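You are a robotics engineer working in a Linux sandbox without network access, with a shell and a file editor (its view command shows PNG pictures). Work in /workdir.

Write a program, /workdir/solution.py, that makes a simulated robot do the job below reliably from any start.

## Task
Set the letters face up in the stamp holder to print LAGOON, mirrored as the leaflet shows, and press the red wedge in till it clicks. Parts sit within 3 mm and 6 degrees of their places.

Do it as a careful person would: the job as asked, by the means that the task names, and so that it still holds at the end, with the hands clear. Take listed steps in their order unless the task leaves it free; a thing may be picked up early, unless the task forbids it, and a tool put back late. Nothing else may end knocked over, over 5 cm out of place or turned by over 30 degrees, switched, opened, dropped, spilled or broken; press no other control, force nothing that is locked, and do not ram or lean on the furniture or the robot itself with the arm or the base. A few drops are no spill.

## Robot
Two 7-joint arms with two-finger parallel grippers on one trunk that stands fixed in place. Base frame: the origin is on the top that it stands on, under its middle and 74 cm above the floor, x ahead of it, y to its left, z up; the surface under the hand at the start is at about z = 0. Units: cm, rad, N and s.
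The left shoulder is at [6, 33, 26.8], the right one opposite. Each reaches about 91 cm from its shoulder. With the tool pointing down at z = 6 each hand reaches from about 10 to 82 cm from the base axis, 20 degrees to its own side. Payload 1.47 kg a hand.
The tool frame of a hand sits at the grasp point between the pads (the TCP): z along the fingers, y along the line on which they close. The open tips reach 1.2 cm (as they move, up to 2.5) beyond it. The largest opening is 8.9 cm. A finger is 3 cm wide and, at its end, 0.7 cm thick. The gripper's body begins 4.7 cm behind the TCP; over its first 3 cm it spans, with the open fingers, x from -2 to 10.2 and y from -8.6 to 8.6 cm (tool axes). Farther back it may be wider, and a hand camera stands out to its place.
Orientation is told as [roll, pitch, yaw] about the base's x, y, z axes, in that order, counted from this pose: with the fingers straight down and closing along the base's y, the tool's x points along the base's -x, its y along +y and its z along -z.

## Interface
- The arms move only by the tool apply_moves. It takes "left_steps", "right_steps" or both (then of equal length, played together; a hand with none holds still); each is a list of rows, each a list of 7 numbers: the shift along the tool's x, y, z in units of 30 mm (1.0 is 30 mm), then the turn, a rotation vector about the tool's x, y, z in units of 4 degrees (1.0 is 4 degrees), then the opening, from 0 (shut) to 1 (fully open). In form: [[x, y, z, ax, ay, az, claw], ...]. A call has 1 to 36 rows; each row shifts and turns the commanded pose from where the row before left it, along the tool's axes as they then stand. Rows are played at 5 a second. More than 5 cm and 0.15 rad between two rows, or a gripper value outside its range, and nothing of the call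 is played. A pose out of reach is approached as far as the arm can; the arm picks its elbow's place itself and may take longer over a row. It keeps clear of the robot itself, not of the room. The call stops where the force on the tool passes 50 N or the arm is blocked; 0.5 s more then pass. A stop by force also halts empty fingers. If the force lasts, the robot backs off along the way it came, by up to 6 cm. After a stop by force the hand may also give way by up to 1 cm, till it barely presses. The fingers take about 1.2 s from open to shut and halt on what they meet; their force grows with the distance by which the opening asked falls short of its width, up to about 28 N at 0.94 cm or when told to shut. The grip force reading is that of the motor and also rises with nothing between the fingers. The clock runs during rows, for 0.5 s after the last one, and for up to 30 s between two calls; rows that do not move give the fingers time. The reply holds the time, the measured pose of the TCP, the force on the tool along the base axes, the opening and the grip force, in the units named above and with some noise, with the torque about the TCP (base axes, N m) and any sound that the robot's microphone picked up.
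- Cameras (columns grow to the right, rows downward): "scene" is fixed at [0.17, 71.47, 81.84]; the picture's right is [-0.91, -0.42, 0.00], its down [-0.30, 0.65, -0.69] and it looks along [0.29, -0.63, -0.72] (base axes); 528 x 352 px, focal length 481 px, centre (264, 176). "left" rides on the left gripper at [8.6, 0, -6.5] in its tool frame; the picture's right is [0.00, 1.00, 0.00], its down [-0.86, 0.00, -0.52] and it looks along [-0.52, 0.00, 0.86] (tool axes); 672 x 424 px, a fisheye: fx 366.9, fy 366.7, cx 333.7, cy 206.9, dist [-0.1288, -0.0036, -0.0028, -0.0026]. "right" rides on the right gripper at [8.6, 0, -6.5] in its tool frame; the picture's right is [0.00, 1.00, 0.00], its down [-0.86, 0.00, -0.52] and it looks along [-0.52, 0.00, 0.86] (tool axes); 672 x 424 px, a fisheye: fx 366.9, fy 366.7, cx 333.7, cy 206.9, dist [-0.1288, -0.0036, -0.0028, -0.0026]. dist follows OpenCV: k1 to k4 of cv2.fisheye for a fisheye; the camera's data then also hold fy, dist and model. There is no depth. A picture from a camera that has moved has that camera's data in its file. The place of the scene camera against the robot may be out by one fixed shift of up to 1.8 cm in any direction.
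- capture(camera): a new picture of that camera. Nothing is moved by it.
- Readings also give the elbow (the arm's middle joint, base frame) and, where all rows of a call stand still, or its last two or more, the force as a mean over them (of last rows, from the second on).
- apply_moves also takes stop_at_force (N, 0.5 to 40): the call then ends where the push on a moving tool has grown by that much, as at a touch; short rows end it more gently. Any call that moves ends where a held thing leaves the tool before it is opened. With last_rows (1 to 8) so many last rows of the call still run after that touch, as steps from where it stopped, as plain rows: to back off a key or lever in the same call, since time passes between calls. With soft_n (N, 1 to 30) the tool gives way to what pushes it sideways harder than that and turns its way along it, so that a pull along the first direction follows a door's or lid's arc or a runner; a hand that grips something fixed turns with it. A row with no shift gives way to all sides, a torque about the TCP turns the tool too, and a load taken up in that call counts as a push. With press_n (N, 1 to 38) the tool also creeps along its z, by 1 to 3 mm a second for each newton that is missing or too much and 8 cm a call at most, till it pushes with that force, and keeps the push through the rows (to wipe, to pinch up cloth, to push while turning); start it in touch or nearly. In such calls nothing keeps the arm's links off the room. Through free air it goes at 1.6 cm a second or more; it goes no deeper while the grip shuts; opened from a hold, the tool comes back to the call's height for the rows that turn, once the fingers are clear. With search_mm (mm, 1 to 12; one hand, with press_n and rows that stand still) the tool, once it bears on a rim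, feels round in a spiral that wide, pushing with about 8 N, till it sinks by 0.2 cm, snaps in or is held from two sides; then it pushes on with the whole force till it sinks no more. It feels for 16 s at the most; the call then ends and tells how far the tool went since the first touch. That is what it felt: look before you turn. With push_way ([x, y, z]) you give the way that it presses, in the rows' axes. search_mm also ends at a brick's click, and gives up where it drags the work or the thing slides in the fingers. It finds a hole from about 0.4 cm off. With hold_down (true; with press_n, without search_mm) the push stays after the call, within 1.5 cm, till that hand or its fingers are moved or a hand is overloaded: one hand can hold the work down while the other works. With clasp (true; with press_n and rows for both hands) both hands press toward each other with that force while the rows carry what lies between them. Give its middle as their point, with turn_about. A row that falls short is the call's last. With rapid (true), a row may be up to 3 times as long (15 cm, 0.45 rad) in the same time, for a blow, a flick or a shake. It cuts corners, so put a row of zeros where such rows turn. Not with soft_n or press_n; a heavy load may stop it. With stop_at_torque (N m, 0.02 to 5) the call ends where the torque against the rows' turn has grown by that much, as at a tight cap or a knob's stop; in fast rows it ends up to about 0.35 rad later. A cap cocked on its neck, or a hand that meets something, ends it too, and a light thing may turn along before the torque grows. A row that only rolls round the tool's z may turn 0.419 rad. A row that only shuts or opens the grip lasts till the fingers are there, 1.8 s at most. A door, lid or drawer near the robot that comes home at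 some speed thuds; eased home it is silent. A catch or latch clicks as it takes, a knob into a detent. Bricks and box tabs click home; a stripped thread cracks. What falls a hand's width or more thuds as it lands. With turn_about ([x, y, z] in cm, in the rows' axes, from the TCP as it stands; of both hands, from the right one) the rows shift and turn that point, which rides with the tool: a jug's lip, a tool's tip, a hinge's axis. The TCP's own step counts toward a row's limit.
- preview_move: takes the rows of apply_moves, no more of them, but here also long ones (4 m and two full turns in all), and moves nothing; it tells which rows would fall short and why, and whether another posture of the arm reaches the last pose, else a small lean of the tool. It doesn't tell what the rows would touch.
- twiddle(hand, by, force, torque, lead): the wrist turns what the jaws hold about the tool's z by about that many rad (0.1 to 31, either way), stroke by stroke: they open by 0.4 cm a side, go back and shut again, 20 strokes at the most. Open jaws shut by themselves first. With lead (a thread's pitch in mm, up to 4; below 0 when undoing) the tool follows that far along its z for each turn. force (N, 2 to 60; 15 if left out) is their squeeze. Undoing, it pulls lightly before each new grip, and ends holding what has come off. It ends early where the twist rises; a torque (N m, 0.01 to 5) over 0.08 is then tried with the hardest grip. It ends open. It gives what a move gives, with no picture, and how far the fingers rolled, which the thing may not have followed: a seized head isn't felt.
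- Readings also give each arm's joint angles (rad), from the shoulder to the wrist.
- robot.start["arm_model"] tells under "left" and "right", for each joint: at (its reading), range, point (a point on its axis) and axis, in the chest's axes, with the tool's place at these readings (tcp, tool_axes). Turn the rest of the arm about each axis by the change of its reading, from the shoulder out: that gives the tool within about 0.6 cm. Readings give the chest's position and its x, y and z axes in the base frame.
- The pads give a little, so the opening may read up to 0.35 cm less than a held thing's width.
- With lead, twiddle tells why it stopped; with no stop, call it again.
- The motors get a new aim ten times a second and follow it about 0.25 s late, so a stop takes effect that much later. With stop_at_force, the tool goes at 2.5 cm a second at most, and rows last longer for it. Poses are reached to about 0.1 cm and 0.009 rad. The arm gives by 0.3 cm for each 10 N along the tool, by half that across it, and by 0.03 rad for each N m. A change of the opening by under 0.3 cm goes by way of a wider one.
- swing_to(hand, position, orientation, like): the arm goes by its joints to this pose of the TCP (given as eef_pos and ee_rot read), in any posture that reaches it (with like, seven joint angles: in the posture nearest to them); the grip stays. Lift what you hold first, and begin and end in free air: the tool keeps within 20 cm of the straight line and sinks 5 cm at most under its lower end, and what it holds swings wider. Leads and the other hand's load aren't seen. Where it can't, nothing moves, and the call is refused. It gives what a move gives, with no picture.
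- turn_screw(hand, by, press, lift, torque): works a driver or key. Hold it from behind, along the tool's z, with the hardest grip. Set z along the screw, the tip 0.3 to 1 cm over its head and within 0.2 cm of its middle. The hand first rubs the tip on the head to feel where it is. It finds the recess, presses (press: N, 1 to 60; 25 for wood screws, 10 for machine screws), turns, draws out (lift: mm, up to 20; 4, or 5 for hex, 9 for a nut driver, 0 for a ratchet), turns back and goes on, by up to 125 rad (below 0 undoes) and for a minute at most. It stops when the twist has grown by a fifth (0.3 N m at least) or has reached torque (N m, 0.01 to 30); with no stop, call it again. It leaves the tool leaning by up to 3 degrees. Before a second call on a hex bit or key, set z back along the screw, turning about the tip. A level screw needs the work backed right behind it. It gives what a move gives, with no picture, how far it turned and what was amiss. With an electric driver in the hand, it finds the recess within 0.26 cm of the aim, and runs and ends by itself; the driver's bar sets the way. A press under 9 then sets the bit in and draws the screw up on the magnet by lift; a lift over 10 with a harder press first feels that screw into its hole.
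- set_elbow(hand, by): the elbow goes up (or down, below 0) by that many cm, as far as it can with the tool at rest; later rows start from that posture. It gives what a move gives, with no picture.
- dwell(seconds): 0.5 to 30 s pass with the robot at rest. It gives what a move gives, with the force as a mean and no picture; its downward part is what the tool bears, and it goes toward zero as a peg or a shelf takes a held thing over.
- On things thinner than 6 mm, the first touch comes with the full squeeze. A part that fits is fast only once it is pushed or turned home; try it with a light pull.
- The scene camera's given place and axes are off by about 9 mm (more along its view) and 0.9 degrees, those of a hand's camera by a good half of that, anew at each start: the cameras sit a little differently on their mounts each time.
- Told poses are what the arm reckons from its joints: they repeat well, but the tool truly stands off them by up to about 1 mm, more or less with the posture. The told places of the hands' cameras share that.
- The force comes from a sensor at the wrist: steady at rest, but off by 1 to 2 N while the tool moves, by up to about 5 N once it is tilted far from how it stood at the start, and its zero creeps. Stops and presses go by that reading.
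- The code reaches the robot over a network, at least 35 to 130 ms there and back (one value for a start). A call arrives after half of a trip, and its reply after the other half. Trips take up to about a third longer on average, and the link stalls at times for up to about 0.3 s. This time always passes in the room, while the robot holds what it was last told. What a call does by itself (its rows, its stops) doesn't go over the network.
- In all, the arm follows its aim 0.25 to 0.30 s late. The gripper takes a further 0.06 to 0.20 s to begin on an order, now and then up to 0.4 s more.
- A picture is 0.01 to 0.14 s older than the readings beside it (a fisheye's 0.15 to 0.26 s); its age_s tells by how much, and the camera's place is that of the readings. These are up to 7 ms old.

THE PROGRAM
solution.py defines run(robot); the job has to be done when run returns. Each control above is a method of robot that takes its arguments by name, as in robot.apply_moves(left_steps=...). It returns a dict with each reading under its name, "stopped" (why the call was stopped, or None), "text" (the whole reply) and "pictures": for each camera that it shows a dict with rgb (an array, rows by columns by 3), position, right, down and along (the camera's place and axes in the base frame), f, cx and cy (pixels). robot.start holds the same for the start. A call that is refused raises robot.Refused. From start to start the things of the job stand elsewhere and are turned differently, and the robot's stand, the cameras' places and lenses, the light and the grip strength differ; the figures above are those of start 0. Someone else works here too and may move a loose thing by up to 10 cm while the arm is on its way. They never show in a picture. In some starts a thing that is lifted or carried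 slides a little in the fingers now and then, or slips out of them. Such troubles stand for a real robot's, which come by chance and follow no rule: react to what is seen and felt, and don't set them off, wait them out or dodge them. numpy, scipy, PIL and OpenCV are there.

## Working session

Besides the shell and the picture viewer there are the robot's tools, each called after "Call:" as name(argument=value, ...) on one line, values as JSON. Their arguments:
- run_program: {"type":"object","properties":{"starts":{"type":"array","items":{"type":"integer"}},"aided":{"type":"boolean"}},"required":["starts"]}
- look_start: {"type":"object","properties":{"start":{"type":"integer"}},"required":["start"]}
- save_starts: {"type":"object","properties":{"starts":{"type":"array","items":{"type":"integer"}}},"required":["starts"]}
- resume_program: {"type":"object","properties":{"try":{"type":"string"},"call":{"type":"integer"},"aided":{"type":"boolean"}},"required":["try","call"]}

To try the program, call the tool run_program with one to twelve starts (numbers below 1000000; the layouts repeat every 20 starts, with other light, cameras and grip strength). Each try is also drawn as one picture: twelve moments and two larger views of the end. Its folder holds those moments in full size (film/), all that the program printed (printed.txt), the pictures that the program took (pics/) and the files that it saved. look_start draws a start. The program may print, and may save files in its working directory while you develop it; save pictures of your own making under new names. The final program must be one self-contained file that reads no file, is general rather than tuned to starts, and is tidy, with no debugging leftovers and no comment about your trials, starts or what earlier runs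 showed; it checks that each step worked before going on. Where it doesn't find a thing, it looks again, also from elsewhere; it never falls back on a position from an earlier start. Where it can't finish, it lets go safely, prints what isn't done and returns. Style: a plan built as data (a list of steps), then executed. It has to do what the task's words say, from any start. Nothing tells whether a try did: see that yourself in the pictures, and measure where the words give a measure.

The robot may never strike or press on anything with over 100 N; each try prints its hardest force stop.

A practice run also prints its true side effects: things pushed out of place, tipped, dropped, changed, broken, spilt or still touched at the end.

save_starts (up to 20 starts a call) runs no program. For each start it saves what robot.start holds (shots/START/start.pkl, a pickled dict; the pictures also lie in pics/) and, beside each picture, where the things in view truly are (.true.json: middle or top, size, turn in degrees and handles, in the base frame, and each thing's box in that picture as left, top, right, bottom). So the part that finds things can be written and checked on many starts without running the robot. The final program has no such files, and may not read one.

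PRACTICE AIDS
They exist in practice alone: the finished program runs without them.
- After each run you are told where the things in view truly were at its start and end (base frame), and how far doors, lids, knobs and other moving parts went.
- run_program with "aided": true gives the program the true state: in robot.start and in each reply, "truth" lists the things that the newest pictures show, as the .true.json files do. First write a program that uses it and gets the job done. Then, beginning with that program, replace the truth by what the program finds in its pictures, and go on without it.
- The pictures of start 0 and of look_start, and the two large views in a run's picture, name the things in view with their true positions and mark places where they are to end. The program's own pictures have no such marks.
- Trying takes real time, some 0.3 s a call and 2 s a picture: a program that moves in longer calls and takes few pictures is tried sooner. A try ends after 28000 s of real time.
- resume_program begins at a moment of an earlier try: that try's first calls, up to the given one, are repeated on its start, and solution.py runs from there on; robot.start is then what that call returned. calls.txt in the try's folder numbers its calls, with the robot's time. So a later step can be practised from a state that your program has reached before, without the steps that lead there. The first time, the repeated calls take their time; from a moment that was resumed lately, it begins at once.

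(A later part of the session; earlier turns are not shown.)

Call:
run_program(starts=[6,7,8,9], aided=true)

```text
start 6: the program ran to its end; ended at 674 s after 454 calls; force stops 0; side effects: none; picture: runs/021_start6/film.png
truly, at the start (base frame, cm): letter l block middle [25.4, -3.4, 2.4], turned -160.0 degrees; letter a block middle [32.3, -45.7, 1.1], turned -1.0 degrees; letter g block middle [22.6, -19.1, 2.4], turned 6.0 degrees; letter o block middle [17.1, -31.1, 1.7], turned 76.0 degrees; letter o block middle [29.6, 2.7, 2.4], turned -37.0 degrees; letter n block middle [31.3, -27.7, 2.4], turned -170.0 degrees; red locking wedge middle [38.0, -18.2, 2.3], turned 89.0 degrees; letter stamp leaflet middle [56.4, -7.6, 13.3], turned -90.0 degrees; letter e block middle [34.3, 14.0, 2.4], turned -90.0 degrees; stamp holder middle [31.8, -12.0, 2.6], turned -90.0 degrees; stamp project board middle [31.8, -12.0, 1.0], turned -90.0 degrees; letter m block middle [24.3, 5.5, 2.4], turned -90.0 degrees; letter c block middle [28.8, -37.0, 2.4], turned -90.0 degrees
truly, at the end (base frame, cm): letter l block middle [31.8, -18.7, 4.4], turned -90.0 degrees; letter a block middle [31.9, -16.7, 4.4], turned -90.0 degrees; letter g block middle [31.8, -14.5, 4.4], turned -90.0 degrees; letter o block middle [31.9, -9.4, 4.4], turned 90.0 degrees; letter o block middle [31.9, -12.0, 4.4], turned 90.0 degrees; letter n block middle [31.8, -7.2, 4.4], turned 90.0 degrees; red locking wedge middle [31.8, -5.3, 4.3], turned 90.0 degrees; letter c block middle [28.8, -37.0, 2.4], turned -90.0 degrees; stamp holder middle [31.8, -12.1, 2.6], turned -90.0 degrees; stamp project board middle [31.8, -12.0, 1.0], turned -90.0 degrees
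Trouble at 'set the L (piece 1)': the fingers did not close on the L
LAGOON is set and the wedge has clicked.
cpu 44 calls 454 time 674

start 7: the program ran to its end; ended at 691 s after 470 calls; force stops 0; side effects: none; picture: runs/021_start7/film.png
truly, at the start (base frame, cm): letter l block middle [33.6, 0.4, 2.4], turned -54.0 degrees; letter a block middle [29.4, -31.9, 2.4], turned -120.0 degrees; letter g block middle [37.1, 22.3, 1.4], turned -22.0 degrees; letter o block middle [48.2, -22.7, 2.4], turned -175.0 degrees; letter o block middle [45.3, 13.2, 2.4], turned -121.0 degrees; letter n block middle [29.6, -26.1, 2.4], turned -49.0 degrees; red locking wedge middle [52.3, -16.7, 0.7], turned 175.0 degrees; stamp holder middle [36.8, -12.0, 2.6], turned -90.0 degrees; letter e block middle [39.3, 14.0, 2.4], turned -90.0 degrees; letter stamp leaflet middle [63.5, -8.8, 13.3], turned -90.0 degrees; stamp project board middle [36.8, -12.0, 1.0], turned -90.0 degrees; letter m block middle [29.3, 5.5, 2.4], turned -90.0 degrees; letter c block middle [33.8, -37.0, 2.4], turned -90.0 degrees
truly, at the end (base frame, cm): letter l block middle [36.9, -18.6, 4.4], turned -90.0 degrees; letter a block middle [36.8, -16.7, 4.4], turned -90.0 degrees; letter g block middle [36.9, -14.4, 4.4], turned -90.0 degrees; letter o block middle [36.8, -9.4, 4.4], turned -90.0 degrees; letter o block middle [36.9, -12.0, 4.4], turned 90.0 degrees; letter n block middle [36.9, -7.1, 4.4], turned 90.0 degrees; red locking wedge middle [36.9, -5.3, 4.3], turned 90.0 degrees; letter c block middle [33.8, -37.0, 2.4], turned -90.0 degrees; stamp holder middle [36.9, -12.0, 2.6], turned -90.0 degrees; stamp project board middle [36.8, -12.0, 1.0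], turned -90.0 degrees
Trouble at 'find the pieces': not in sight: G
LAGOON is set and the wedge has clicked.
cpu 72 calls 470 time 690

start 8: the program ran to its end; ended at 575 s after 407 calls; force stops 0; side effects: none; picture: runs/021_start8/film.png
truly, at the start (base frame, cm): letter l block middle [41.3, 6.2, 2.4], turned -56.0 degrees; letter a block middle [39.1, -21.4, 2.4], turned -113.0 degrees; letter g block middle [15.2, 12.2, 1.4], turned 72.0 degrees; letter o block middle [40.5, -39.4, 2.4], turned 60.0 degrees; letter o block middle [46.7, -5.0, 1.4], turned -80.0 degrees; letter n block middle [43.1, -14.6, 2.4], turned -20.0 degrees; red locking wedge middle [38.5, -45.7, 1.1], turned -22.0 degrees; letter stamp leaflet middle [57.8, -12.0, 13.3], turned -90.0 degrees; letter e block middle [34.3, 14.0, 2.4], turned -90.0 degrees; letter m block middle [24.3, 5.5, 2.4], turned -90.0 degrees; stamp holder middle [31.8, -12.0, 2.6], turned -90.0 degrees; stamp project board middle [31.8, -12.0, 1.0], turned -90.0 degrees; letter c block middle [28.8, -37.0, 2.4], turned -90.0 degrees
truly, at the end (base frame, cm): letter l block middle [31.8, -18.6, 4.4], turned -90.0 degrees; letter a block middle [31.8, -16.7, 4.4], turned -90.0 degrees; letter g block middle [31.8, -14.4, 4.4], turned -90.0 degrees; letter o block middle [31.7, -12.0, 4.4], turned 90.0 degrees; letter o block middle [31.7, -9.4, 4.4], turned 90.0 degrees; letter n block middle [31.8, -7.2, 4.4], turned -90.0 degrees; red locking wedge middle [31.8, -5.3, 4.3], turned -90.0 degrees; letter c block middle [28.8, -37.0, 2.4], turned -90.0 degrees; stamp holder middle [31.8, -12.0, 2.6], turned -90.0 degrees; stamp project board middle [31.8, -12.0, 1.0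], turned -90.0 degrees
LAGOON is set and the wedge has clicked.
cpu 35 calls 407 time 575

start 9: the program ran to its end; ended at 651 s after 449 calls; force stops 0; side effects: none; picture: runs/021_start9/film.png
truly, at the start (base frame, cm): letter l block middle [22.4, 25.9, 1.2], turned -10.0 degrees; letter a block middle [25.3, -27.5, 2.4], turned 46.0 degrees; letter g block middle [19.1, 0.4, 2.4], turned 125.0 degrees; letter o block middle [34.5, -40.7, 1.4], turned -167.0 degrees; letter o block middle [30.5, 27.3, 1.4], turned 166.0 degrees; letter n block middle [38.2, -22.3, 2.4], turned 161.0 degrees; red locking wedge middle [10.7, -21.7, 1.4], turned -97.0 degrees; letter stamp leaflet middle [52.1, -7.4, 13.3], turned -88.0 degrees; stamp holder middle [26.8, -7.0, 2.6], turned -90.0 degrees; stamp project board middle [26.8, -7.0, 1.0], turned -90.0 degrees; letter e block middle [29.3, 19.0, 2.4], turned -90.0 degrees; letter c block middle [23.8, -32.0, 2.4], turned -90.0 degrees; letter m block middle [19.3, 10.5, 2.4], turned -90.0 degrees
truly, at the end (base frame, cm): letter l block middle [26.9, -13.6, 4.4], turned -90.0 degrees; letter a block middle [26.9, -11.7, 4.4], turned -90.0 degrees; letter g block middle [26.8, -9.4, 4.4], turned -90.0 degrees; letter o block middle [26.8, -7.0, 4.4], turned 90.0 degrees; letter o block middle [26.8, -4.4, 4.4], turned -89.0 degrees; letter n block middle [26.9, -2.1, 4.4], turned 91.0 degrees; red locking wedge middle [26.9, -0.3, 4.3], turned 89.0 degrees; letter c block middle [23.8, -32.0, 2.4], turned -90.0 degrees
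LAGOON is set and the wedge has clicked.
cpu 38 calls 449 time 651
```

```bash
cd /workdir; python3 dev/odd.py runs/021_start* | awk '!/REFUSED/ || !seen[$NF $(NF-1) $(NF-2)]++' | cut -c1-150; grep -B6 -A1 'did not close' runs/021_start6/debug.txt | cut -c1-160
```

```text
== runs/021_start6
   [39] enter None at None sup 0.47
   [39] enter None at None sup 0.97
   [39] enter None at None sup 0.57
Trouble at 'set the L (piece 1)': the fingers did not close on the L
   [131] enter None at None sup 0.96
   [131] enter None at None sup 0.51
   [131] enter None at None sup 0.52
   [131] enter None at None sup 0.84
   [329] held O shift [-0.21  0.02  0.06] turn [  0.02 -11.43  -0.01] sup 0.71 first 0.43 true o blo [37.7, -26.1, 7.5] tilt90 yaw150.0 [ 37.77 -26.11
   [438] t647 row 13 force ['heard: snap'] pos [31.81, -4.42, 6.88] F [-0.8, -0.7, 1.1] gap 2.81
cpu 44 calls 454 time 674
== runs/021_start7
   [39] enter None at None sup 0.53
   [39] enter None at None sup 0.90
   [76] enter None at [37.14 22.22  1.9 ] sup 0.15
   [92] enter None at None sup 0.33
Trouble at 'find the pieces': not in sight: G
   [116] enter None at None sup 0.79
   [116] enter None at None sup 0.41
   [116] enter None at None sup 0.79
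   [246] held G shift [-0.25  0.02  0.13] turn [-0.    0.    0.02] sup 0.89 first 0.86 true g blo [34.7, 10.0, 7.5] tilt0 yaw-150.0 [34.68  9.98  7.12
   [454] t665 row 14 force ['heard: snap'] pos [36.81, -4.57, 6.82] F [0.1, 0.1, -1.0] gap 2.79
cpu 72 calls 470 time 690
== runs/021_start8
   [38] enter None at None sup 0.91
   [38] enter None at None sup 0.72
   [38] enter None at None sup 0.49
   [38] enter None at None sup 0.49
   [187] t264 row 9 forced [] pos [20.92, -4.32, 4.1] F [2.0, -3.8, -1.0] gap 2.39
   [285] t397 row 10 force [] pos [36.98, 3.6, 4.06] F [2.3, -3.8, -1.1] gap 2.55
   [388] t548 row 14 force ['heard: snap'] pos [31.75, -4.55, 6.86] F [0.0, 0.1, 0.6] gap 2.81
   [403] slot 6 None sup 0.93 0.44
   [406] slot 6 None sup 0.93 0.44
cpu 35 calls 407 time 575
== runs/021_start9
   [37] enter None at None sup 0.95
   [37] enter None at None sup 0.95
   [37] enter None at None sup 0.28
   [189] held G shift [-0.01  0.02  0.46] turn [-0.01  0.16  0.02] sup 0.88 first 0.45 true g blo [26.9, -9.1, 7.7] tilt0 yaw-90.0 [26.86 -9.08  7.71]
   [232] held O shift [0.   0.03 0.41] turn [-0.02 -0.31  0.03] sup 0.91 first 0.32 true o blo [26.9, -6.7, 7.7] tilt0 yaw90.0 [26.83 -6.63  7.75]
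   [433] t626 row 14 force ['heard: snap'] pos [26.88, 0.64, 6.86] F [0.2, 0.9, 0.9] gap 2.79
cpu 38 calls 449 time 651
   [39] enter E [34.29 14.02  2.38] tilt0 yaw-91 at None sup 0.92
   [57] enter O [ 17.09 -31.08   1.68] tilt32 yaw-104 at [ 17.07 -30.97   1.9 ] sup 0.82
   [76] enter A [ 32.36 -45.58   1.05] tilt90 yaw-123 at [ 32.36 -45.68   1.9 ] sup 0.74
   [95] enter wedge [ 37.98 -18.13   2.3 ] tilt0 yaw-91 at [ 38.04 -18.17   1.9 ] sup 0.86
Done: find the pieces
   [100] again True L [25.36 -3.38  2.37] tilt0 yaw-159 sup 0.89 true l blo [25.4, -3.4, 2.4] tilt0 yaw-160.0
Trouble at 'set the L (piece 1)': the fingers did not close on the L
   [131] enter C [ 28.84 -36.93   2.38] tilt0 yaw-90 at None sup 0.91
```

```bash
cd /workdir && ls && wc -l src/*.py && cat src/p9_job.py
```

```text
dev
m.png
m_hand.png
m_scene.png
pics
r0.png
runs
shots
solution.py
src
start0
  157 src/p1_base.py
  113 src/p2_arm.py
  219 src/p3_view.py
  109 src/p4_fixed.py
  291 src/p5_pieces.py
   96 src/p6_bench.py
  183 src/p7_hand.py
  139 src/p8_grasp.py
  438 src/p9_job.py
 1745 total


# ------------------------------------------------------------------ the work

CLEAR_HEIGHT = 33.0
PARKING = (-4, 84, 38)
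OVERVIEWS = [((30, -12, 40), 0, 20), ((30, -30, 40), 0, 10), ((30, 8, 40), 0, 10), ((40, -12, 40), -90, 20)]
CALIBRATION_LOOKS = [(90, (0, -0.3, 1)), (0, (-0.5, 0, 1)), (180, (0.45, 0, 1)), (-90, (0, 0, 1)), (-90, (0, 0.6, 1))]
SURVEYS = [[(27, 7), (27, -8), (0, -8), (0, 7), (-27, 7), (-27, -8)],
           [(38, 10), (36, -12), (13, -13), (14, 12), (-14, 12), (-13, -13), (-36, -12), (-38, 10)]]
SLID = np.array([0.03, 0.03, 0.4, 0.003, 0.006, 0.003])
TWISTED = np.array([0.1, 0.03, 0.4, 0.003, 0.2, 0.003])
LEANING = np.array([0.15, 0.15, 0.1, 0.02, 0.02, 0.03])
ENTRY_GAP = 0.3
STRONG_MARK = 0.45


class Job:
    """The skills that the plan is made of. Each checks its own outcome and raises Trouble where it is wrong."""

    def __init__(self, robot):
        self.bench = Bench()
        self.hand, self.spare = (Hand(robot, name, self.bench) for name in ("right", "left"))
        self.hand.other, self.spare.other = self.spare, self.hand
        self.held = None
        self.holder_views = []
        self.surveys = 0
        self.parked = self.surveyed = self.line_checked = self.locked = self.finished = False

    # ---- moving with checks

    def check_held(self):
        if self.held is not None and self.hand.gap < self.hand.load.size @ np.abs(self.held.pose[1, :3]) - 0.7:
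            kind, self.held, self.hand.load = self.held.kind, None, None
            raise Trouble(f"the {kind} slipped out of the fingers")

    def hold(self, piece):
        self.held, self.hand.load = piece, piece and piece.box

    def travel(self, pose):
        arrived = self.hand.travel(pose)
        self.check_held()
        if not arrived:
            raise Trouble(self.hand.stopped or "there is no free way for the arm")

    def move(self, pose, step=2.5, **guards):
        arrived = self.hand.line(pose, step, **guards)
        self.check_held()
        return arrived

    def release(self):
        """Opens the fingers a little and rises from what they held."""
        self.hold(None)
        self.hand.set_gap(min(self.hand.gap, LETTER_DEPTH) + SPARE_GAP)
        self.move(hover_over(self.hand.aim))

    def looks(self, target, sides, distance, within=0.5):
        if self.hand.claw < 1:
            self.hand.set_gap(FULL_GAP)
        return [view for side in sides if (view := self.hand.look(target, side, distance, within))]

    # ---- getting to know the table

    def make_room(self):
        for hand in (self.spare, self.hand):
            if hand.pose[2, 3] < CLEAR_HEIGHT - 1:
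                hand.line(shifted(hand.aim, (CLEAR_HEIGHT - hand.pose[2, 3]) * Z), 4.0)
        poses = frame(PARKING, [tool_axes(yaw) for yaw in ALL_YAWS])
        q, usable = self.spare.chain.solve(poses)
        self.parked = any(map(self.spare.travel, poses[usable][np.argsort(self.spare.travel_cost(q[usable]))][:6]))
        if not self.parked:
            raise Trouble("the left hand can't be moved aside")

    def find_holder(self):
        bench, hand = self.bench, self.hand
        for place, *degrees in OVERVIEWS:
            if hand.travel(frame(place, tool_axes(*np.radians(degrees)))):
                views = [hand.picture()]
                bench.holder = spot_holder(views[0])
            if bench.holder is not None:
                views += [hand.look(spot(bench.holder, RAIL_TOP * Z), bench.holder[:3, :3] @ side, 20, 0.6,
                                    [heading(bench.holder) + np.radians(yaw)]) for yaw, side in CALIBRATION_LOOKS]
                self.holder_views = [view for view in views if view]
                bench.holder = calibrate(self.holder_views, bench.holder)
            if bench.holder is not None:
                return
        raise Trouble("the stamp holder is not in sight")

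    def survey(self):
        """Finds and reads all loose pieces afresh."""
        bench = self.bench
        bench.loose, bench.unread, bench.mapped = [], [], False
        views = [view for x, y in SURVEYS[self.surveys % len(SURVEYS)]
                 for view in self.looks(spot(bench.holder, (x, y, 2)), [Z], 27)]
        self.surveys += 1
        if not views:
            raise Trouble("the camera can't be brought over the board")
        if bench.leaflet is None:
            bench.leaflet = spot_leaflet(self.holder_views + views, bench.holder)
        examined = []
        self.search_table(views, examined, STRONG_MARK)
        if bench.line:
            self.check_line()
        for search in (partial(self.search_table, views, examined, 0.3), self.search_holder,
                       partial(self.search_table, views, examined, 0.18)):
            if bench.missing():
                search()
        if bench.missing():
            raise Trouble("not in sight: " + ", ".join(bench.missing()))
        self.surveyed = True

    def search_table(self, views, examined, least):
        """Reads what the pictures show at the marked places, and has a closer look where that isn't enough."""
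        bench = self.bench

        def is_new(place):
            feet = [np.zeros(3), self.hand.chain.shoulder, self.spare.chain.shoulder]
            return (bench.is_vacant(place, 0.7) and all(np.linalg.norm((place - foot)[:2]) > 8 for foot in feet)
                    and all(np.linalg.norm(place - other) > 1.5 for other in examined))

        marks = [(place, mark) for place, mark in odd_places(views, bench.holder, bench.known()) if is_new(place)][:20]
        for place, mark in marks:
            if mark > 0.3 and is_new(place):
                bench.enter(read_upright(views, place, bench))
        bench.unread, bench.mapped = [place for place, mark in marks if mark > 0.3 and is_new(place)], True
        for place, mark in marks:
            if is_new(place) and (mark > STRONG_MARK or mark > least and bench.missing()):
                examined.append(place)
                bench.enter(self.examine(place), place)
        bench.unread = []

    def examine(self, place):
        """The piece at a place, from close by: from above and, unless it is a letter that stands, from the sides."""
        views = self.looks(place, [Z], 16, 0.4)
        piece = read_upright(views, place, self.bench)
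        if piece is None:
            views += self.looks(place, grid((-0.7, 0.7), (-0.7, 0.7), [1.1])[[0, 1, 3, 2]], 16)
        if piece is None and len(views) > 1:
            kinds = [WEDGE] if is_red(views, place) else sorted(set(WORD))
            piece = read_block(views, [place], kinds, self.bench)
        return piece

    def search_holder(self):
        """Seeks a piece that has fallen on the holder or against it."""
        bench = self.bench
        views = self.looks(spot(bench.holder, RAIL_TOP * Z), [Z, *grid((-0.6, 0.6), (-0.6, 0.6), [1.1])[[0, 1, 3, 2]]], 19)
        places = carry(bench.holder, np.r_[grid(np.linspace(-10, 10, 9), (-3.6, 3.6), [2.8]),
                                           grid(np.linspace(-10, 10, 9), (-1.3, 1.3), (4.6, 6.6))])
        if len(views) > 2:
            bench.enter(read_block(views, places, sorted(set(bench.missing())), bench))

    # ---- taking up and laying down

    def look_again(self, piece):
        """Brings a piece's pose up to date from the hover above it; tells whether it was where it was thought."""
        view, before = self.hand.picture(), piece.pose
        if piece.upright and piece.kind != WEDGE:
            seen = read_upright([view], piece.centre, self.bench, 0.66)
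            if seen is None or seen.kind != piece.kind:
                raise Trouble(f"the {piece.kind} is no longer where it was")
            piece.pose = max((seen.pose @ flip for flip in same_looks(piece.kind)), key=lambda pose: pose[:3, 0] @ before[:3, 0])
        else:
            fit = fit_outline(SHAPES[piece.kind].outline, before, [view], LEVEL if piece.level else LEANING,
                              (0.35, 0.2, 0.1), self.bench.blockers(piece.centre))
            if fit.support < 0.45:
                raise Trouble(f"the {piece.kind} is no longer where it was")
            piece.pose = fit.pose
        return np.linalg.norm((piece.pose - before)[:3, 3]) < 0.5 and piece.pose[:3, 0] @ before[:3, 0] > 0.99

    def pick(self, piece, grasp):
        """Takes a piece up; tells False where the grasp has to be planned anew."""
        hand = self.hand
        hand.set_gap(grasp.width + SPARE_GAP)
        if not (hand.travel(hover_over(piece.pose @ grasp.tool)) and self.look_again(piece)):
            return False
        tool = piece.pose @ grasp.tool
        if not (self.move(shifted(tool, 0.6 * (hover_over(tool) - tool)[:3, 3])) and self.move(tool, 0.5, stop_at_force=6)):
            hand.barred += [hover_over(tool)] * hand.fell_short
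            if hand.fell_short and self.move(hover_over(tool)):
                return False
            raise Trouble(f"the fingers can't get down beside the {piece.kind}")
        hand.set_gap(0)
        if not -0.45 < hand.gap - grasp.width < 0.35:
            hand.set_gap(grasp.width + SPARE_GAP)
            raise Trouble(f"the fingers did not close on the {piece.kind}")
        self.bench.loose.remove(piece)
        self.hold(Piece(piece.kind, inverse(grasp.tool), piece.sure))
        if not self.move(hover_over(tool), 1.5):
            raise Trouble(f"the {piece.kind} can't be lifted")
        return True

    def measure_held(self, view):
        """Finds how the piece sits between the fingers now: most likely as it was taken, or else slid downward."""
        closing, outline, before = view.tool[:3, 1], SHAPES[self.held.kind].outline, view.tool @ self.held.pose
        aside = unit(np.cross(closing, -Z))
        axes = np.c_[aside, closing, np.cross(aside, closing)]
        guesses = [(0, 0, SLID, 0.0), *((slide, 0, SLID, 0.06) for slide in (-0.4, 0.4, 0.8)),
                   *((slide, twist, TWISTED, 0.2) for slide in (0, 0.4) for twist in (-0.2, 0.2))]
        fits = [(fit_outline(outline, moved(before, (0, 0, slide, 0, twist, 0), axes), [view], give, axes=axes), doubt)
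                for slide, twist, give, doubt in guesses]
        best, _ = max(fits, key=lambda pair: pair[0].support - pair[1])
        self.check_held()
        if best.support < 0.4:
            raise Trouble(f"the {self.held.kind} does not sit in the fingers as it should")
        self.hold(Piece(self.held.kind, inverse(view.tool) @ best.pose, self.held.sure))

    def lay_down(self, pose):
        self.travel(hover_over(pose @ inverse(self.held.pose)))
        self.measure_held(self.hand.picture())
        self.lower(pose @ inverse(self.held.pose))

    def lower(self, tool):
        """Lowers the held piece till it touches, at about this pose of the tool, and lets go."""
        if self.move(shifted(tool, 0.7 * Z), 0.5, stop_at_force=6):
            self.move(shifted(tool, -0.6 * Z), 0.12, stop_at_force=4)
        self.release()

    def shift(self, piece):
        """Moves a piece to a free place, nearer to standing upright if it can."""
        bench, plan = self.bench, plan_moving(self.hand, self.bench, piece)
        if plan is None:
            raise Trouble(f"there is no way to take the {piece.kind} up")
        grasp, pose = plan
        if self.pick(piece, grasp):
            self.lay_down(pose)
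            bench.unread.append(pose[:3, 3])
            seen = self.examine(pose[:3, 3])
            if seen is None:
                raise Trouble(f"the {piece.kind} is not where it was laid")
            bench.enter(seen, pose[:3, 3])

    def fetch(self, kind):
        """Ends with a piece of that kind in the fingers, held as for setting it."""
        bench = self.bench
        for _ in range(8):
            strays = [piece for piece in bench.loose if bench.is_on_holder(piece)]
            pieces = strays or [piece for piece in bench.loose if piece.kind == kind]
            if not pieces:
                raise Trouble(f"no {kind} is known")
            piece = min(pieces, key=lambda piece: (not piece.sure, not piece.upright, -piece.centre[2]))
            plan = plan_setting(self.hand, bench, piece) if piece.kind == kind and len(strays) < 2 else None
            if plan is None:
                self.shift(piece)
                continue
            piece.pose, grasp = plan
            if self.pick(piece, grasp):
                return
        raise Trouble(f"the {kind} can't be stood upright")

    # ---- setting the line

    def sight_holder(self, view):
        """The holder's pose as this picture shows it."""
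        blockers = [piece.box for piece in self.bench.line]
        if self.held is not None:
            blockers.append(Box(view.tool @ self.held.pose, self.held.size))
        fit = fit_outline(HOLDER_OUTLINE, self.bench.holder, [view], LEVEL * [0.1, 0.1, 1, 1, 1, 0.02], (0.3, 0.2, 0.1), blockers)
        if fit.support < 0.4:
            raise Trouble("the holder's rim does not show where it should")
        return flat(fit.pose[0, 3], fit.pose[1, 3], heading(fit.pose))

    def insert(self, slot):
        """Lowers the held piece into the channel, slides a letter up to the one before it, and lets go."""
        place, is_letter = slot_pose(slot), ORDER[slot] != WEDGE
        entry = shifted(place, -ENTRY_GAP * is_letter * X)

        def tool_at(holder, pose, rise=0.0):
            return shifted(holder @ pose @ inverse(self.held.pose), rise * Z)

        self.travel(tool_at(self.bench.holder, entry, 3.8))
        for _ in range(4):
            view = self.hand.picture()
            self.measure_held(view)
            holder = self.sight_holder(view)
            if hand_room(tool_at(holder, entry), LETTER_DEPTH, self.bench.holder_boxes()) < -0.15:
                raise Trouble(f"the {ORDER[slot]} has slid too far in the fingers to be set")
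            self.move(tool_at(holder, entry, 2.8))
            if self.move(tool_at(holder, entry, 1.2), 0.3, stop_at_force=5):
                self.move(tool_at(holder, entry, -0.5), 0.12, stop_at_force=5)
            if (self.hand.pose - tool_at(holder, entry))[2, 3] < 0.3:
                break
            self.move(shifted(self.hand.aim, (tool_at(holder, entry, 3.8) - self.hand.aim)[2, 3] * Z))
        else:
            raise Trouble(f"the {ORDER[slot]} does not go down into the channel")
        if is_letter:
            self.move(shifted(self.hand.aim, 0.12 * Z))
            self.move(shifted(self.hand.aim, (ENTRY_GAP + 0.6) * holder[:3, 0]), 0.08, stop_at_force=3)
        self.release()

    def read_slot(self, slot, view):
        """The piece in its place as a picture shows it, or None where it isn't within the tolerance."""
        kind, holder = ORDER[slot], self.sight_holder(view)
        place = holder @ slot_pose(slot)
        others = [piece.box for index, piece in enumerate(self.bench.line) if index != slot] + self.bench.holder_boxes()
        fit = fit_outline(SHAPES[kind].outline, place, [view], LEVEL, blockers=others)
        off = inverse(place) @ fit.pose
        if fit.support < 0.45 or np.hypot(off[0, 3], off[1, 3]) > 0.28 or abs(heading(off)) > np.radians(4):
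            return None
        if kind != WEDGE:
            seen = name_letter(quarter_turns(fit.pose), [view], others)
            if not (seen.sure and seen.kind == kind and any(np.allclose(seen.pose @ flip, fit.pose) for flip in same_looks(kind))):
                return None
        return Piece(kind, self.bench.holder @ slot_pose(slot) @ off)

    def set_piece(self, slot):
        self.fetch(ORDER[slot])
        self.insert(slot)
        piece = self.read_slot(slot, self.hand.picture())
        if piece is None:
            raise Trouble(f"the {ORDER[slot]} does not sit in its place")
        self.bench.line.append(piece)

    def check_line(self):
        """Reads the line from above. What isn't right, and all after it, no longer counts as set."""
        bench, line = self.bench, self.bench.line
        middle = (line[0].centre + line[-1].centre) / 2
        views = []
        for side in (Z, bench.holder[:3, :3] @ (0, -0.4, 1)):
            views += self.looks(middle, [side], 18, 0.4)
            good = [any(self.read_slot(slot, view) for view in views) for slot in range(len(line))]
            if all(good):
                return True
        bench.line = line[:good.index(False)]
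        bench.loose += [piece for piece, is_good in zip(line, good) if is_good and piece not in bench.line]
        return False

    def proofread(self):
        self.line_checked = self.check_line()
        if not self.line_checked:
            raise Trouble("the line does not read as it should")

    def press_wedge(self):
        """Presses on the wedge with the shut finger tips, set off from the last letter, till it clicks."""
        hand, wedge = self.hand, self.bench.line[-1]
        top = spot(wedge.pose, (-0.35, 0, wedge.size[2] / 2 + tip_reach(0)))
        tools = frame(top, [tool_axes(heading(self.bench.holder) + yaw) for yaw in (-np.pi / 2, np.pi / 2)])
        q, usable = hand.chain.solve(hover_over(tools))
        tool = tools[np.where(usable, hand.travel_cost(q), np.inf).argmin()]
        hand.set_gap(0)
        self.travel(hover_over(tool))
        self.move(shifted(tool, 1.0 * Z), 0.5, stop_at_force=6)
        for force in (5, 10, 18, 28):
            self.move(shifted(tool, -1.2 * Z), 0.08, stop_at_force=force)
            self.move(shifted(tool, 0.5 * Z))
            if hand.clicks:
                break
        self.move(hover_over(tool))
        self.locked = hand.clicks > 0
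        if not self.locked:
            raise Trouble("the wedge did not click")

    def finish(self):
        if not self.check_line():
            self.locked = False
            raise Trouble("the locked line does not read as it should")
        self.withdraw()
        self.finished = True

    # ---- after trouble

    def recover(self):
        """Lays down what is held, lifts the hand off the work and has the table looked over again."""
        self.surveyed = self.line_checked = False
        try:
            if self.held is not None:
                self.put_away()
        except Trouble as trouble:
            print("While laying a piece down:", trouble)
        if self.held is not None:
            self.lower_anywhere()
        if self.hand.pose[2, 3] < 12:
            self.hand.line(shifted(self.hand.aim, (12 - self.hand.pose[2, 3]) * Z))

    def put_away(self):
        hand, held = self.hand, self.held
        self.move(shifted(hand.aim, max(0, 11 - hand.pose[2, 3]) * Z))
        piece = Piece(held.kind, hand.pose @ held.pose)
        grasp = Grasp(inverse(held.pose), hand.gap)
        rest = rest_pose(piece, max((up for _, up in RESTS), key=lambda up: up @ piece.pose[2, :3]))
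        pose = next(resting_places(hand, self.bench, piece, grasp, rest), None)
        if pose is not None:
            self.travel(hover_over(pose @ grasp.tool))
            self.lower(pose @ grasp.tool)

    def lower_anywhere(self):
        self.hand.line(shifted(self.hand.aim, -self.hand.pose[2, 3] * Z), 0.4, stop_at_force=4)
        self.release()

    def withdraw(self):
        hand = self.hand
        poses = frame(hand.chain.shoulder * [1, 1, 0] + (26, -8, CLEAR_HEIGHT), [tool_axes(yaw) for yaw in ALL_YAWS])
        q, usable = hand.chain.solve(poses)
        any(map(hand.travel, poses[usable][np.argsort(hand.travel_cost(q[usable]))][:6]))


# ------------------------------------------------------------------ the plan

@dataclass(eq=False)
class Step:
    name: str
    do: Callable
    is_done: Callable
    tries: int = 5


def make_plan(job):
    bench = job.bench

    def setting(slot):
        return Step(f"set the {ORDER[slot]} (piece {slot + 1})", partial(job.set_piece, slot), lambda: len(bench.line) > slot, 7)

    return [Step("move the left hand aside", job.make_room, lambda: job.parked, 2),
            Step("find the holder", job.find_holder, lambda: bench.holder is not None, 2),
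            Step("find the pieces", job.survey, lambda: job.surveyed),
            *[setting(slot) for slot in range(len(WORD))],
            Step("proofread the line", job.proofread, lambda: job.line_checked or job.locked),
            setting(len(WORD)),
            Step("press the wedge till it clicks", job.press_wedge, lambda: job.locked, 2),
            Step("check the stamp and take the hand away", job.finish, lambda: job.finished, 2)]


def run(robot):
    """Always does the first step of the plan that isn't done; trouble may undo earlier ones."""
    job = Job(robot)
    plan, failures = make_plan(job), Counter()
    while step := next((step for step in plan if not step.is_done()), None):
        try:
            step.do()
            print("Done:", step.name)
        except Trouble as trouble:
            print(f"Trouble at '{step.name}': {trouble}")
            job.recover()
            failures[step] += 1
            if failures[step] >= step.tries:
                job.withdraw()
                print("Not done:", "; ".join(step.name for step in plan if not step.is_done()))
                return
    print(f"{WORD} is set and the wedge has clicked.")
```

```bash
cd /workdir && cat src/p1_base.py src/p7_hand.py
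```

```text
"""Sets LAGOON in the stamp holder and locks the line with the red wedge.

Lengths are in cm and angles in rad unless a name says otherwise. A pose is a 4 x 4 matrix in the base frame.
A piece's own axes: x along the line of type (towards the teal stop once it is set), y up the letter, z out of its face.
"""
import itertools
import re
from collections import Counter
from contextlib import suppress
from dataclasses import dataclass
from functools import lru_cache, partial
from typing import Callable

import cv2
import numpy as np
from numpy.lib.stride_tricks import sliding_window_view
from scipy.sparse import csr_matrix
from scipy.spatial.transform import Rotation

# ------------------------------------------------------------------ the kit

WORD = "LAGOON"
WEDGE = "wedge"
LETTER_WIDTHS = {"L": 1.8, "A": 2.1, "G": 2.4, "O": 2.6, "N": 2.0, "C": 2.2, "E": 1.6, "M": 2.7}
LETTER_DEPTH = 2.8
LETTER_HEIGHT = 2.35
LETTER_CHAMFER = (0.12, 0.25)
WEDGE_SIZE = (1.4, 2.8, 2.2)
WEDGE_CHAMFER = (0.22, 0.3)
STROKE_WIDTH = 0.25


def arc(first, last, count):
    return [(np.cos(angle), np.sin(angle)) for angle in np.radians(np.linspace(first, last, count))]


# The strokes as they stand on the faces, mirrored, in a square from -1 to 1.
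STROKES = {"L": [[(0.8, 1), (0.8, -1), (-1, -1)]],
           "A": [[(-1, -1), (0, 1), (1, -1)], [(-0.68, -0.36), (0.68, -0.36)]],
           "G": [arc(133, -172, 17) + [(-0.1, -0.14)]],
           "O": [arc(0, 360, 21)],
           "N": [[(-1, 1), (-1, -1), (1, 1), (1, -1)]],
           "C": [arc(133, -133, 15)],
           "E": [[(-1, 1), (0.87, 1), (0.87, -1), (-1, -1)], [(0.87, 0), (-0.7, 0)]],
           "M": [[(-1, -1), (-1, 1), (0, -0.42), (1, 1), (1, -1)]]}

BOARD_SIZE = np.array([62.0, 26.0, 1.2])
HOLDER_OUTSIDE = np.array([8.55, 2.05])
CHANNEL = np.array([7.585, 1.485])
CHANNEL_FLOOR = 3.2
RAIL_TOP = 4.0
LEAFLET_SIZE = np.array([42.0, 19.3, 26.5])
WALL_FREE = np.array([60.0, 30.0])

# ------------------------------------------------------------------ geometry

X, Y, Z = np.eye(3)
DOWN = np.diag([-1.0, 1.0, -1.0])
CORNERS = np.array(list(itertools.product((-1.0, 1.0), repeat=3)))


class Trouble(Exception):
    """A step did not work; the text says why."""


def unit(v):
    return v / (np.linalg.norm(v, axis=-1, keepdims=True) + 1e-12)


def turn(vector):
    return Rotation.from_rotvec(vector).as_matrix()


def turn_vector(matrix):
    return Rotation.from_matrix(matrix).as_rotvec()


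def frame(position=(0, 0, 0), axes=np.eye(3)):
    position, axes = np.asarray(position, float), np.asarray(axes, float)
    pose = np.zeros(np.broadcast_shapes(position.shape[:-1], axes.shape[:-2]) + (4, 4))
    pose[..., :3, :3], pose[..., :3, 3], pose[..., 3, 3] = axes, position, 1.0
    return pose


def flat(x, y, yaw, z=0.0):
    return frame((x, y, z), turn(yaw * Z))


def inverse(pose):
    return np.linalg.inv(pose)


def carry(pose, points):
    """Points given in a pose's axes, told in its parent's."""
    return np.asarray(points, float) @ np.swapaxes(pose[..., :3, :3], -1, -2) + pose[..., None, :3, 3]


def spot(pose, point):
    return pose[:3, :3] @ np.asarray(point, float) + pose[:3, 3]


def shifted(pose, by):
    return frame(by) @ pose


def nudged(pose, change):
    """A pose shifted and turned in its own axes by six numbers."""
    change = np.asarray(change, float)
    return pose @ frame(change[..., :3], turn(change[..., 3:6]))


def heading(pose):
    return np.arctan2(pose[1, 0], pose[0, 0])


def wrapped(angle, period=2 * np.pi):
    return (angle + period / 2) % period - period / 2


def tool_axes(yaw, lean=0.0):
    """Fingers down, turned about the vertical, then leant about their closing line (above 0 lifts the camera)."""
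    return turn(yaw * Z) @ DOWN @ turn(lean * Y)


def grid(*axes):
    return np.array(list(itertools.product(*axes)), float)


@dataclass
class Box:
    pose: np.ndarray
    size: np.ndarray

    @property
    def centre(self):
        return self.pose[:3, 3]

    def corners(self):
        return carry(self.pose, CORNERS * self.size / 2)

    def distance(self, points):
        out = np.abs((points - self.centre) @ self.pose[:3, :3]) - self.size / 2
        return np.linalg.norm(np.maximum(out, 0), axis=-1) + np.minimum(out.max(-1), 0)

    def hides(self, eye, points):
        """Whether the box lies between the eye and each point."""
        start = (eye - self.centre) @ self.pose[:3, :3]
        way = (points - eye) @ self.pose[:3, :3] + 1e-9
        a, b = (-self.size / 2 - start) / way, (self.size / 2 - start) / way
        enter, leave = np.minimum(a, b).max(-1), np.maximum(a, b).min(-1)
        return (enter < leave) & (enter < 0.995) & (leave > 0)


def span(low, high, pose=np.eye(4)):
    low, high = np.array(low, float), np.array(high, float)
    return Box(pose @ frame((low + high) / 2), np.abs(high - low))


# ------------------------------------------------------------------ driving one arm

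ROW_SHIFT = 3.0
ROW_TURN = np.radians(4)
ROOMY = (1.2, 1.5)
ALL_YAWS = np.radians(np.arange(0, 360, 15))


class Hand:
    """One arm: its readings, its moves and the room that it needs."""

    def __init__(self, robot, name, bench):
        self.robot, self.name, self.bench = robot, name, bench
        self.chain = Chain(robot.start, name)
        self.mount = Mount()
        self.other = None
        self.load = None
        self.claw = 1.0
        self.clicks = 0
        self.barred = []
        self.note(robot.start)
        self.aim = self.pose
        self.camera = inverse(self.pose) @ told_pose(robot.start["pictures"][name])

    def note(self, reply):
        angles = Rotation.from_euler("xyz", reply[self.name + "_ee_rot"])
        self.pose = frame(reply[self.name + "_eef_pos"], angles.as_matrix() @ DOWN)
        self.q = np.array(reply[self.name + "_joint angles"], float)
        self.gap = float(reply[self.name + "_finger_gap"])
        self.clicks += bool(re.search(r"heard:.*(snap|click)", reply["text"]))
        self.stopped = reply["stopped"] or ""
        self.fell_short = "out of reach" in reply["text"]

    def picture(self):
        """A picture at rest. Its place is taken from the tool's reading, so that seeing and moving share one frame."""
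        self.note(self.robot.dwell(seconds=0.5))
        picture = self.robot.capture(camera=self.name)["pictures"][self.name]
        tool = frame(self.pose[:3, 3], told_pose(picture)[:3, :3] @ self.camera[:3, :3].T)
        return View(picture, self.mount, tool, tool @ self.camera, self.gap)

    # ---- room

    def slack(self, q, boxes, gap=None, load=None, margins=ROOMY):
        """For each posture, the room that is left over the margins (of the fingers and load, of all else)."""
        tool, near, far = self.chain.balls(q)
        fingers, body = hand_balls(self.gap if gap is None else gap)
        if load is not None:
            fingers = np.vstack([fingers, np.c_[load.corners(), np.zeros(8)]])
        fingers, body = place_balls(tool, fingers), place_balls(tool, body)
        moving = np.concatenate([body, far], 1)
        other_tool, other_near, other_far = self.other.chain.balls(self.other.q)
        other = np.concatenate([other_near, other_far, place_balls(other_tool, hand_balls(FULL_GAP)[1])], 1)
        return np.min([room_to_boxes(fingers, boxes) - margins[0],
                       room_to_boxes(moving, boxes) - margins[1],
                       room_to_boxes(np.concatenate([moving, near, fingers[:, ::7]], 1), STAND) - 1.5,
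                       room_to_balls(np.concatenate([body[:, :-2], fingers[:, ::7]], 1), near[:, :9]) - 2.8,
                       room_to_balls(np.concatenate([moving, near, fingers[:, ::7]], 1), other) - 3.0], axis=0)

    def travel_cost(self, q, start=None):
        return (np.abs(q - (self.q if start is None else start)) * [1.5, 1.5, 1, 1, 1, 1, 0.7]).max(-1)

    def route(self, pose, q, berth):
        """Poses with their postures that lead to the goal by clear swings, wide ones with a further berth midway."""
        boxes = self.bench.obstacles()
        inward = -self.bench.holder[:3, 1] if self.bench.holder is not None else -X
        lifts = [np.zeros(3), 5 * Z, 9 * Z + 5 * inward, 18 * Z + 5 * inward, 10 * Z - 6 * inward]
        hubs = [frame(self.chain.shoulder * [1, 1, 0] + turn(bearing * Z) @ (33, 0, height), tool_axes(bearing + yaw))
                for bearing in self.chain.sense * np.array([0.2, 0.8]) for yaw in (np.pi, 2.0, -2.0) for height in (20, 36)]
        poses = [shifted(end, lift) for end in (self.pose, pose) for lift in lifts] + hubs
        postures, usable = self.chain.solve(np.array(poses))
        first, last = 0, len(lifts)
        postures[first], postures[last], usable[first], usable[last] = self.q, q, True, True
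        room = self.slack(postures, boxes, load=self.load)
        least = min(0.0, room[first] - 0.15, room[last] - 0.15)
        nodes = np.flatnonzero(usable & (room >= least))
        cost = np.array([self.travel_cost(postures, start) + 0.5 for start in postures])
        clear = {}

        def is_clear(a, b):
            if (a, b) not in clear:
                shares = np.linspace(0, 1, int(8 + 16 * cost[a, b]))
                way = postures[a] + shares[:, None] * (postures[b] - postures[a])
                further = berth * np.minimum(1, 1.5 * (cost[a, b] - 0.5) * np.minimum(shares, 1 - shares))
                clear[a, b] = self.slack(way, boxes, None, self.load, np.add.outer(ROOMY, further)).min() >= least
            return clear[a, b]

        between = [n for n in nodes if n not in (first, last)]
        ways = [(first, *via, last) for count in range(3) for via in itertools.permutations(between, count)]
        ways += [(first, a, b, c, last) for a in between if a < last for b in between if b >= 2 * last
                 for c in between if last < c < 2 * last]
        for way in sorted(ways, key=lambda w: sum(cost[a, b] for a, b in zip(w, w[1:]))):
            legs = list(zip(way, way[1:]))
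            if all(clear.get(leg, True) for leg in legs) and all(is_clear(*leg) for leg in legs):
                return [(poses[n], postures[n]) for n in way[1:]]
        return []

    # ---- moves

    def swing(self, pose, q):
        angles = Rotation.from_matrix(pose[:3, :3] @ DOWN).as_euler("xyz")
        self.note(self.robot.swing_to(hand=self.name, position=pose[:3, 3].tolist(), orientation=angles.tolist(),
                                      like=q.tolist()))
        self.aim = self.pose if self.stopped else pose

    def travel(self, pose):
        """Goes through free air to a pose; tells whether it got there."""
        q, usable = self.chain.solve(pose)
        self.stopped = ""
        for berth in (4, 10, 0) if usable[0] else ():
            with suppress(self.robot.Refused):
                for leg in self.route(pose, q[0], berth):
                    self.swing(*leg)
                    if self.stopped:
                        return False
            if self.is_at(pose):
                return True
        self.barred.append(pose)
        return False

    def is_at(self, pose):
        off = inverse(pose) @ self.pose
        return np.linalg.norm(off[:3, 3]) < 0.5 and np.linalg.norm(turn_vector(off[:3, :3])) < 0.1

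    def may_try(self, poses):
        """For each pose, whether it differs enough from all those that the arm has failed to get to."""
        fresh = np.ones(len(poses), bool)
        for pose in self.barred:
            off = inverse(pose) @ poses
            fresh &= (np.linalg.norm(off[:, :3, 3], axis=1) > 1.5) | (np.trace(off[:, :3, :3], 0, 1, 2) < 2.98)
        return fresh

    def rows(self, pose, step):
        shift, twist = (pose - self.aim)[:3, 3], turn_vector(self.aim[:3, :3].T @ pose[:3, :3])
        count = int(np.clip(np.ceil(max(np.linalg.norm(shift) / step, np.linalg.norm(twist) / 0.1)), 1, 34))
        return [[*((self.aim[:3, :3] @ turn(twist * i / count)).T @ shift / count / ROW_SHIFT).tolist(),
                 *(twist / count / ROW_TURN).tolist(), self.claw] for i in range(count)]

    def line(self, pose, step=2.5, **guards):
        """Goes straight to a pose; tells whether it got there without a stop."""
        self.note(self.robot.apply_moves(**{self.name + "_steps": self.rows(pose, step)}, **guards))
        arrived = not (self.stopped or self.fell_short)
        if arrived:
            self.aim = pose
        elif "force on the tool changed" in self.stopped:
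            self.aim = frame(self.pose[:3, 3], pose[:3, :3])
        else:
            self.aim = self.pose
        return arrived

    def set_gap(self, gap):
        self.claw = float(np.clip(gap / FULL_GAP, 0, 1))
        self.note(self.robot.apply_moves(**{self.name + "_steps": [[0, 0, 0, 0, 0, 0, self.claw]] * 2}))
        if self.stopped:
            self.aim = self.pose

    # ---- looking

    def look(self, target, side, distance, within=0.5, yaws=ALL_YAWS):
        """A picture of a point from about that direction and distance, or None where there is no way to take it."""
        side = unit(np.asarray(side, float))
        axes = np.array([tool_axes(yaw, lean) for yaw, lean in grid(yaws, np.radians([-30, -15, 0, 15, 30, 45]))])
        poses, costs = [], []
        for (across, down), farther in itertools.product(((0, -0.05), (0, -0.3), (0.3, -0.15), (-0.3, -0.15)), (0, 3, 7)):
            rays = axes @ self.camera[:3, :3] @ unit(np.array([across, down, 1.0]))
            off = np.arccos(np.clip(-rays @ side, -1, 1))
            places = target - rays * (distance + farther) - axes @ self.camera[:3, 3]
            poses.append(frame(places, axes)[off < within])
            costs.append(4 * off[off < within] + 0.12 * farther + np.hypot(across, down))
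        poses, costs = np.concatenate(poses), np.concatenate(costs)
        boxes = self.bench.obstacles()
        for batch in np.array_split(np.argsort(costs), max(1, len(costs) // 150)):
            if not len(batch):
                break
            q, usable = self.chain.solve(poses[batch])
            usable &= (self.slack(q, boxes, load=self.load) > 0) & self.may_try(poses[batch])
            usable &= [not any(box.hides(eye, target[None])[0] for box in self.bench.leaflet_boxes())
                       for eye in (poses[batch] @ self.camera)[:, :3, 3]]
            for index in batch[usable][np.argsort((costs[batch] + 0.35 * self.travel_cost(q))[usable])][:4]:
                if self.travel(poses[index]):
                    return self.picture()
        return None
```

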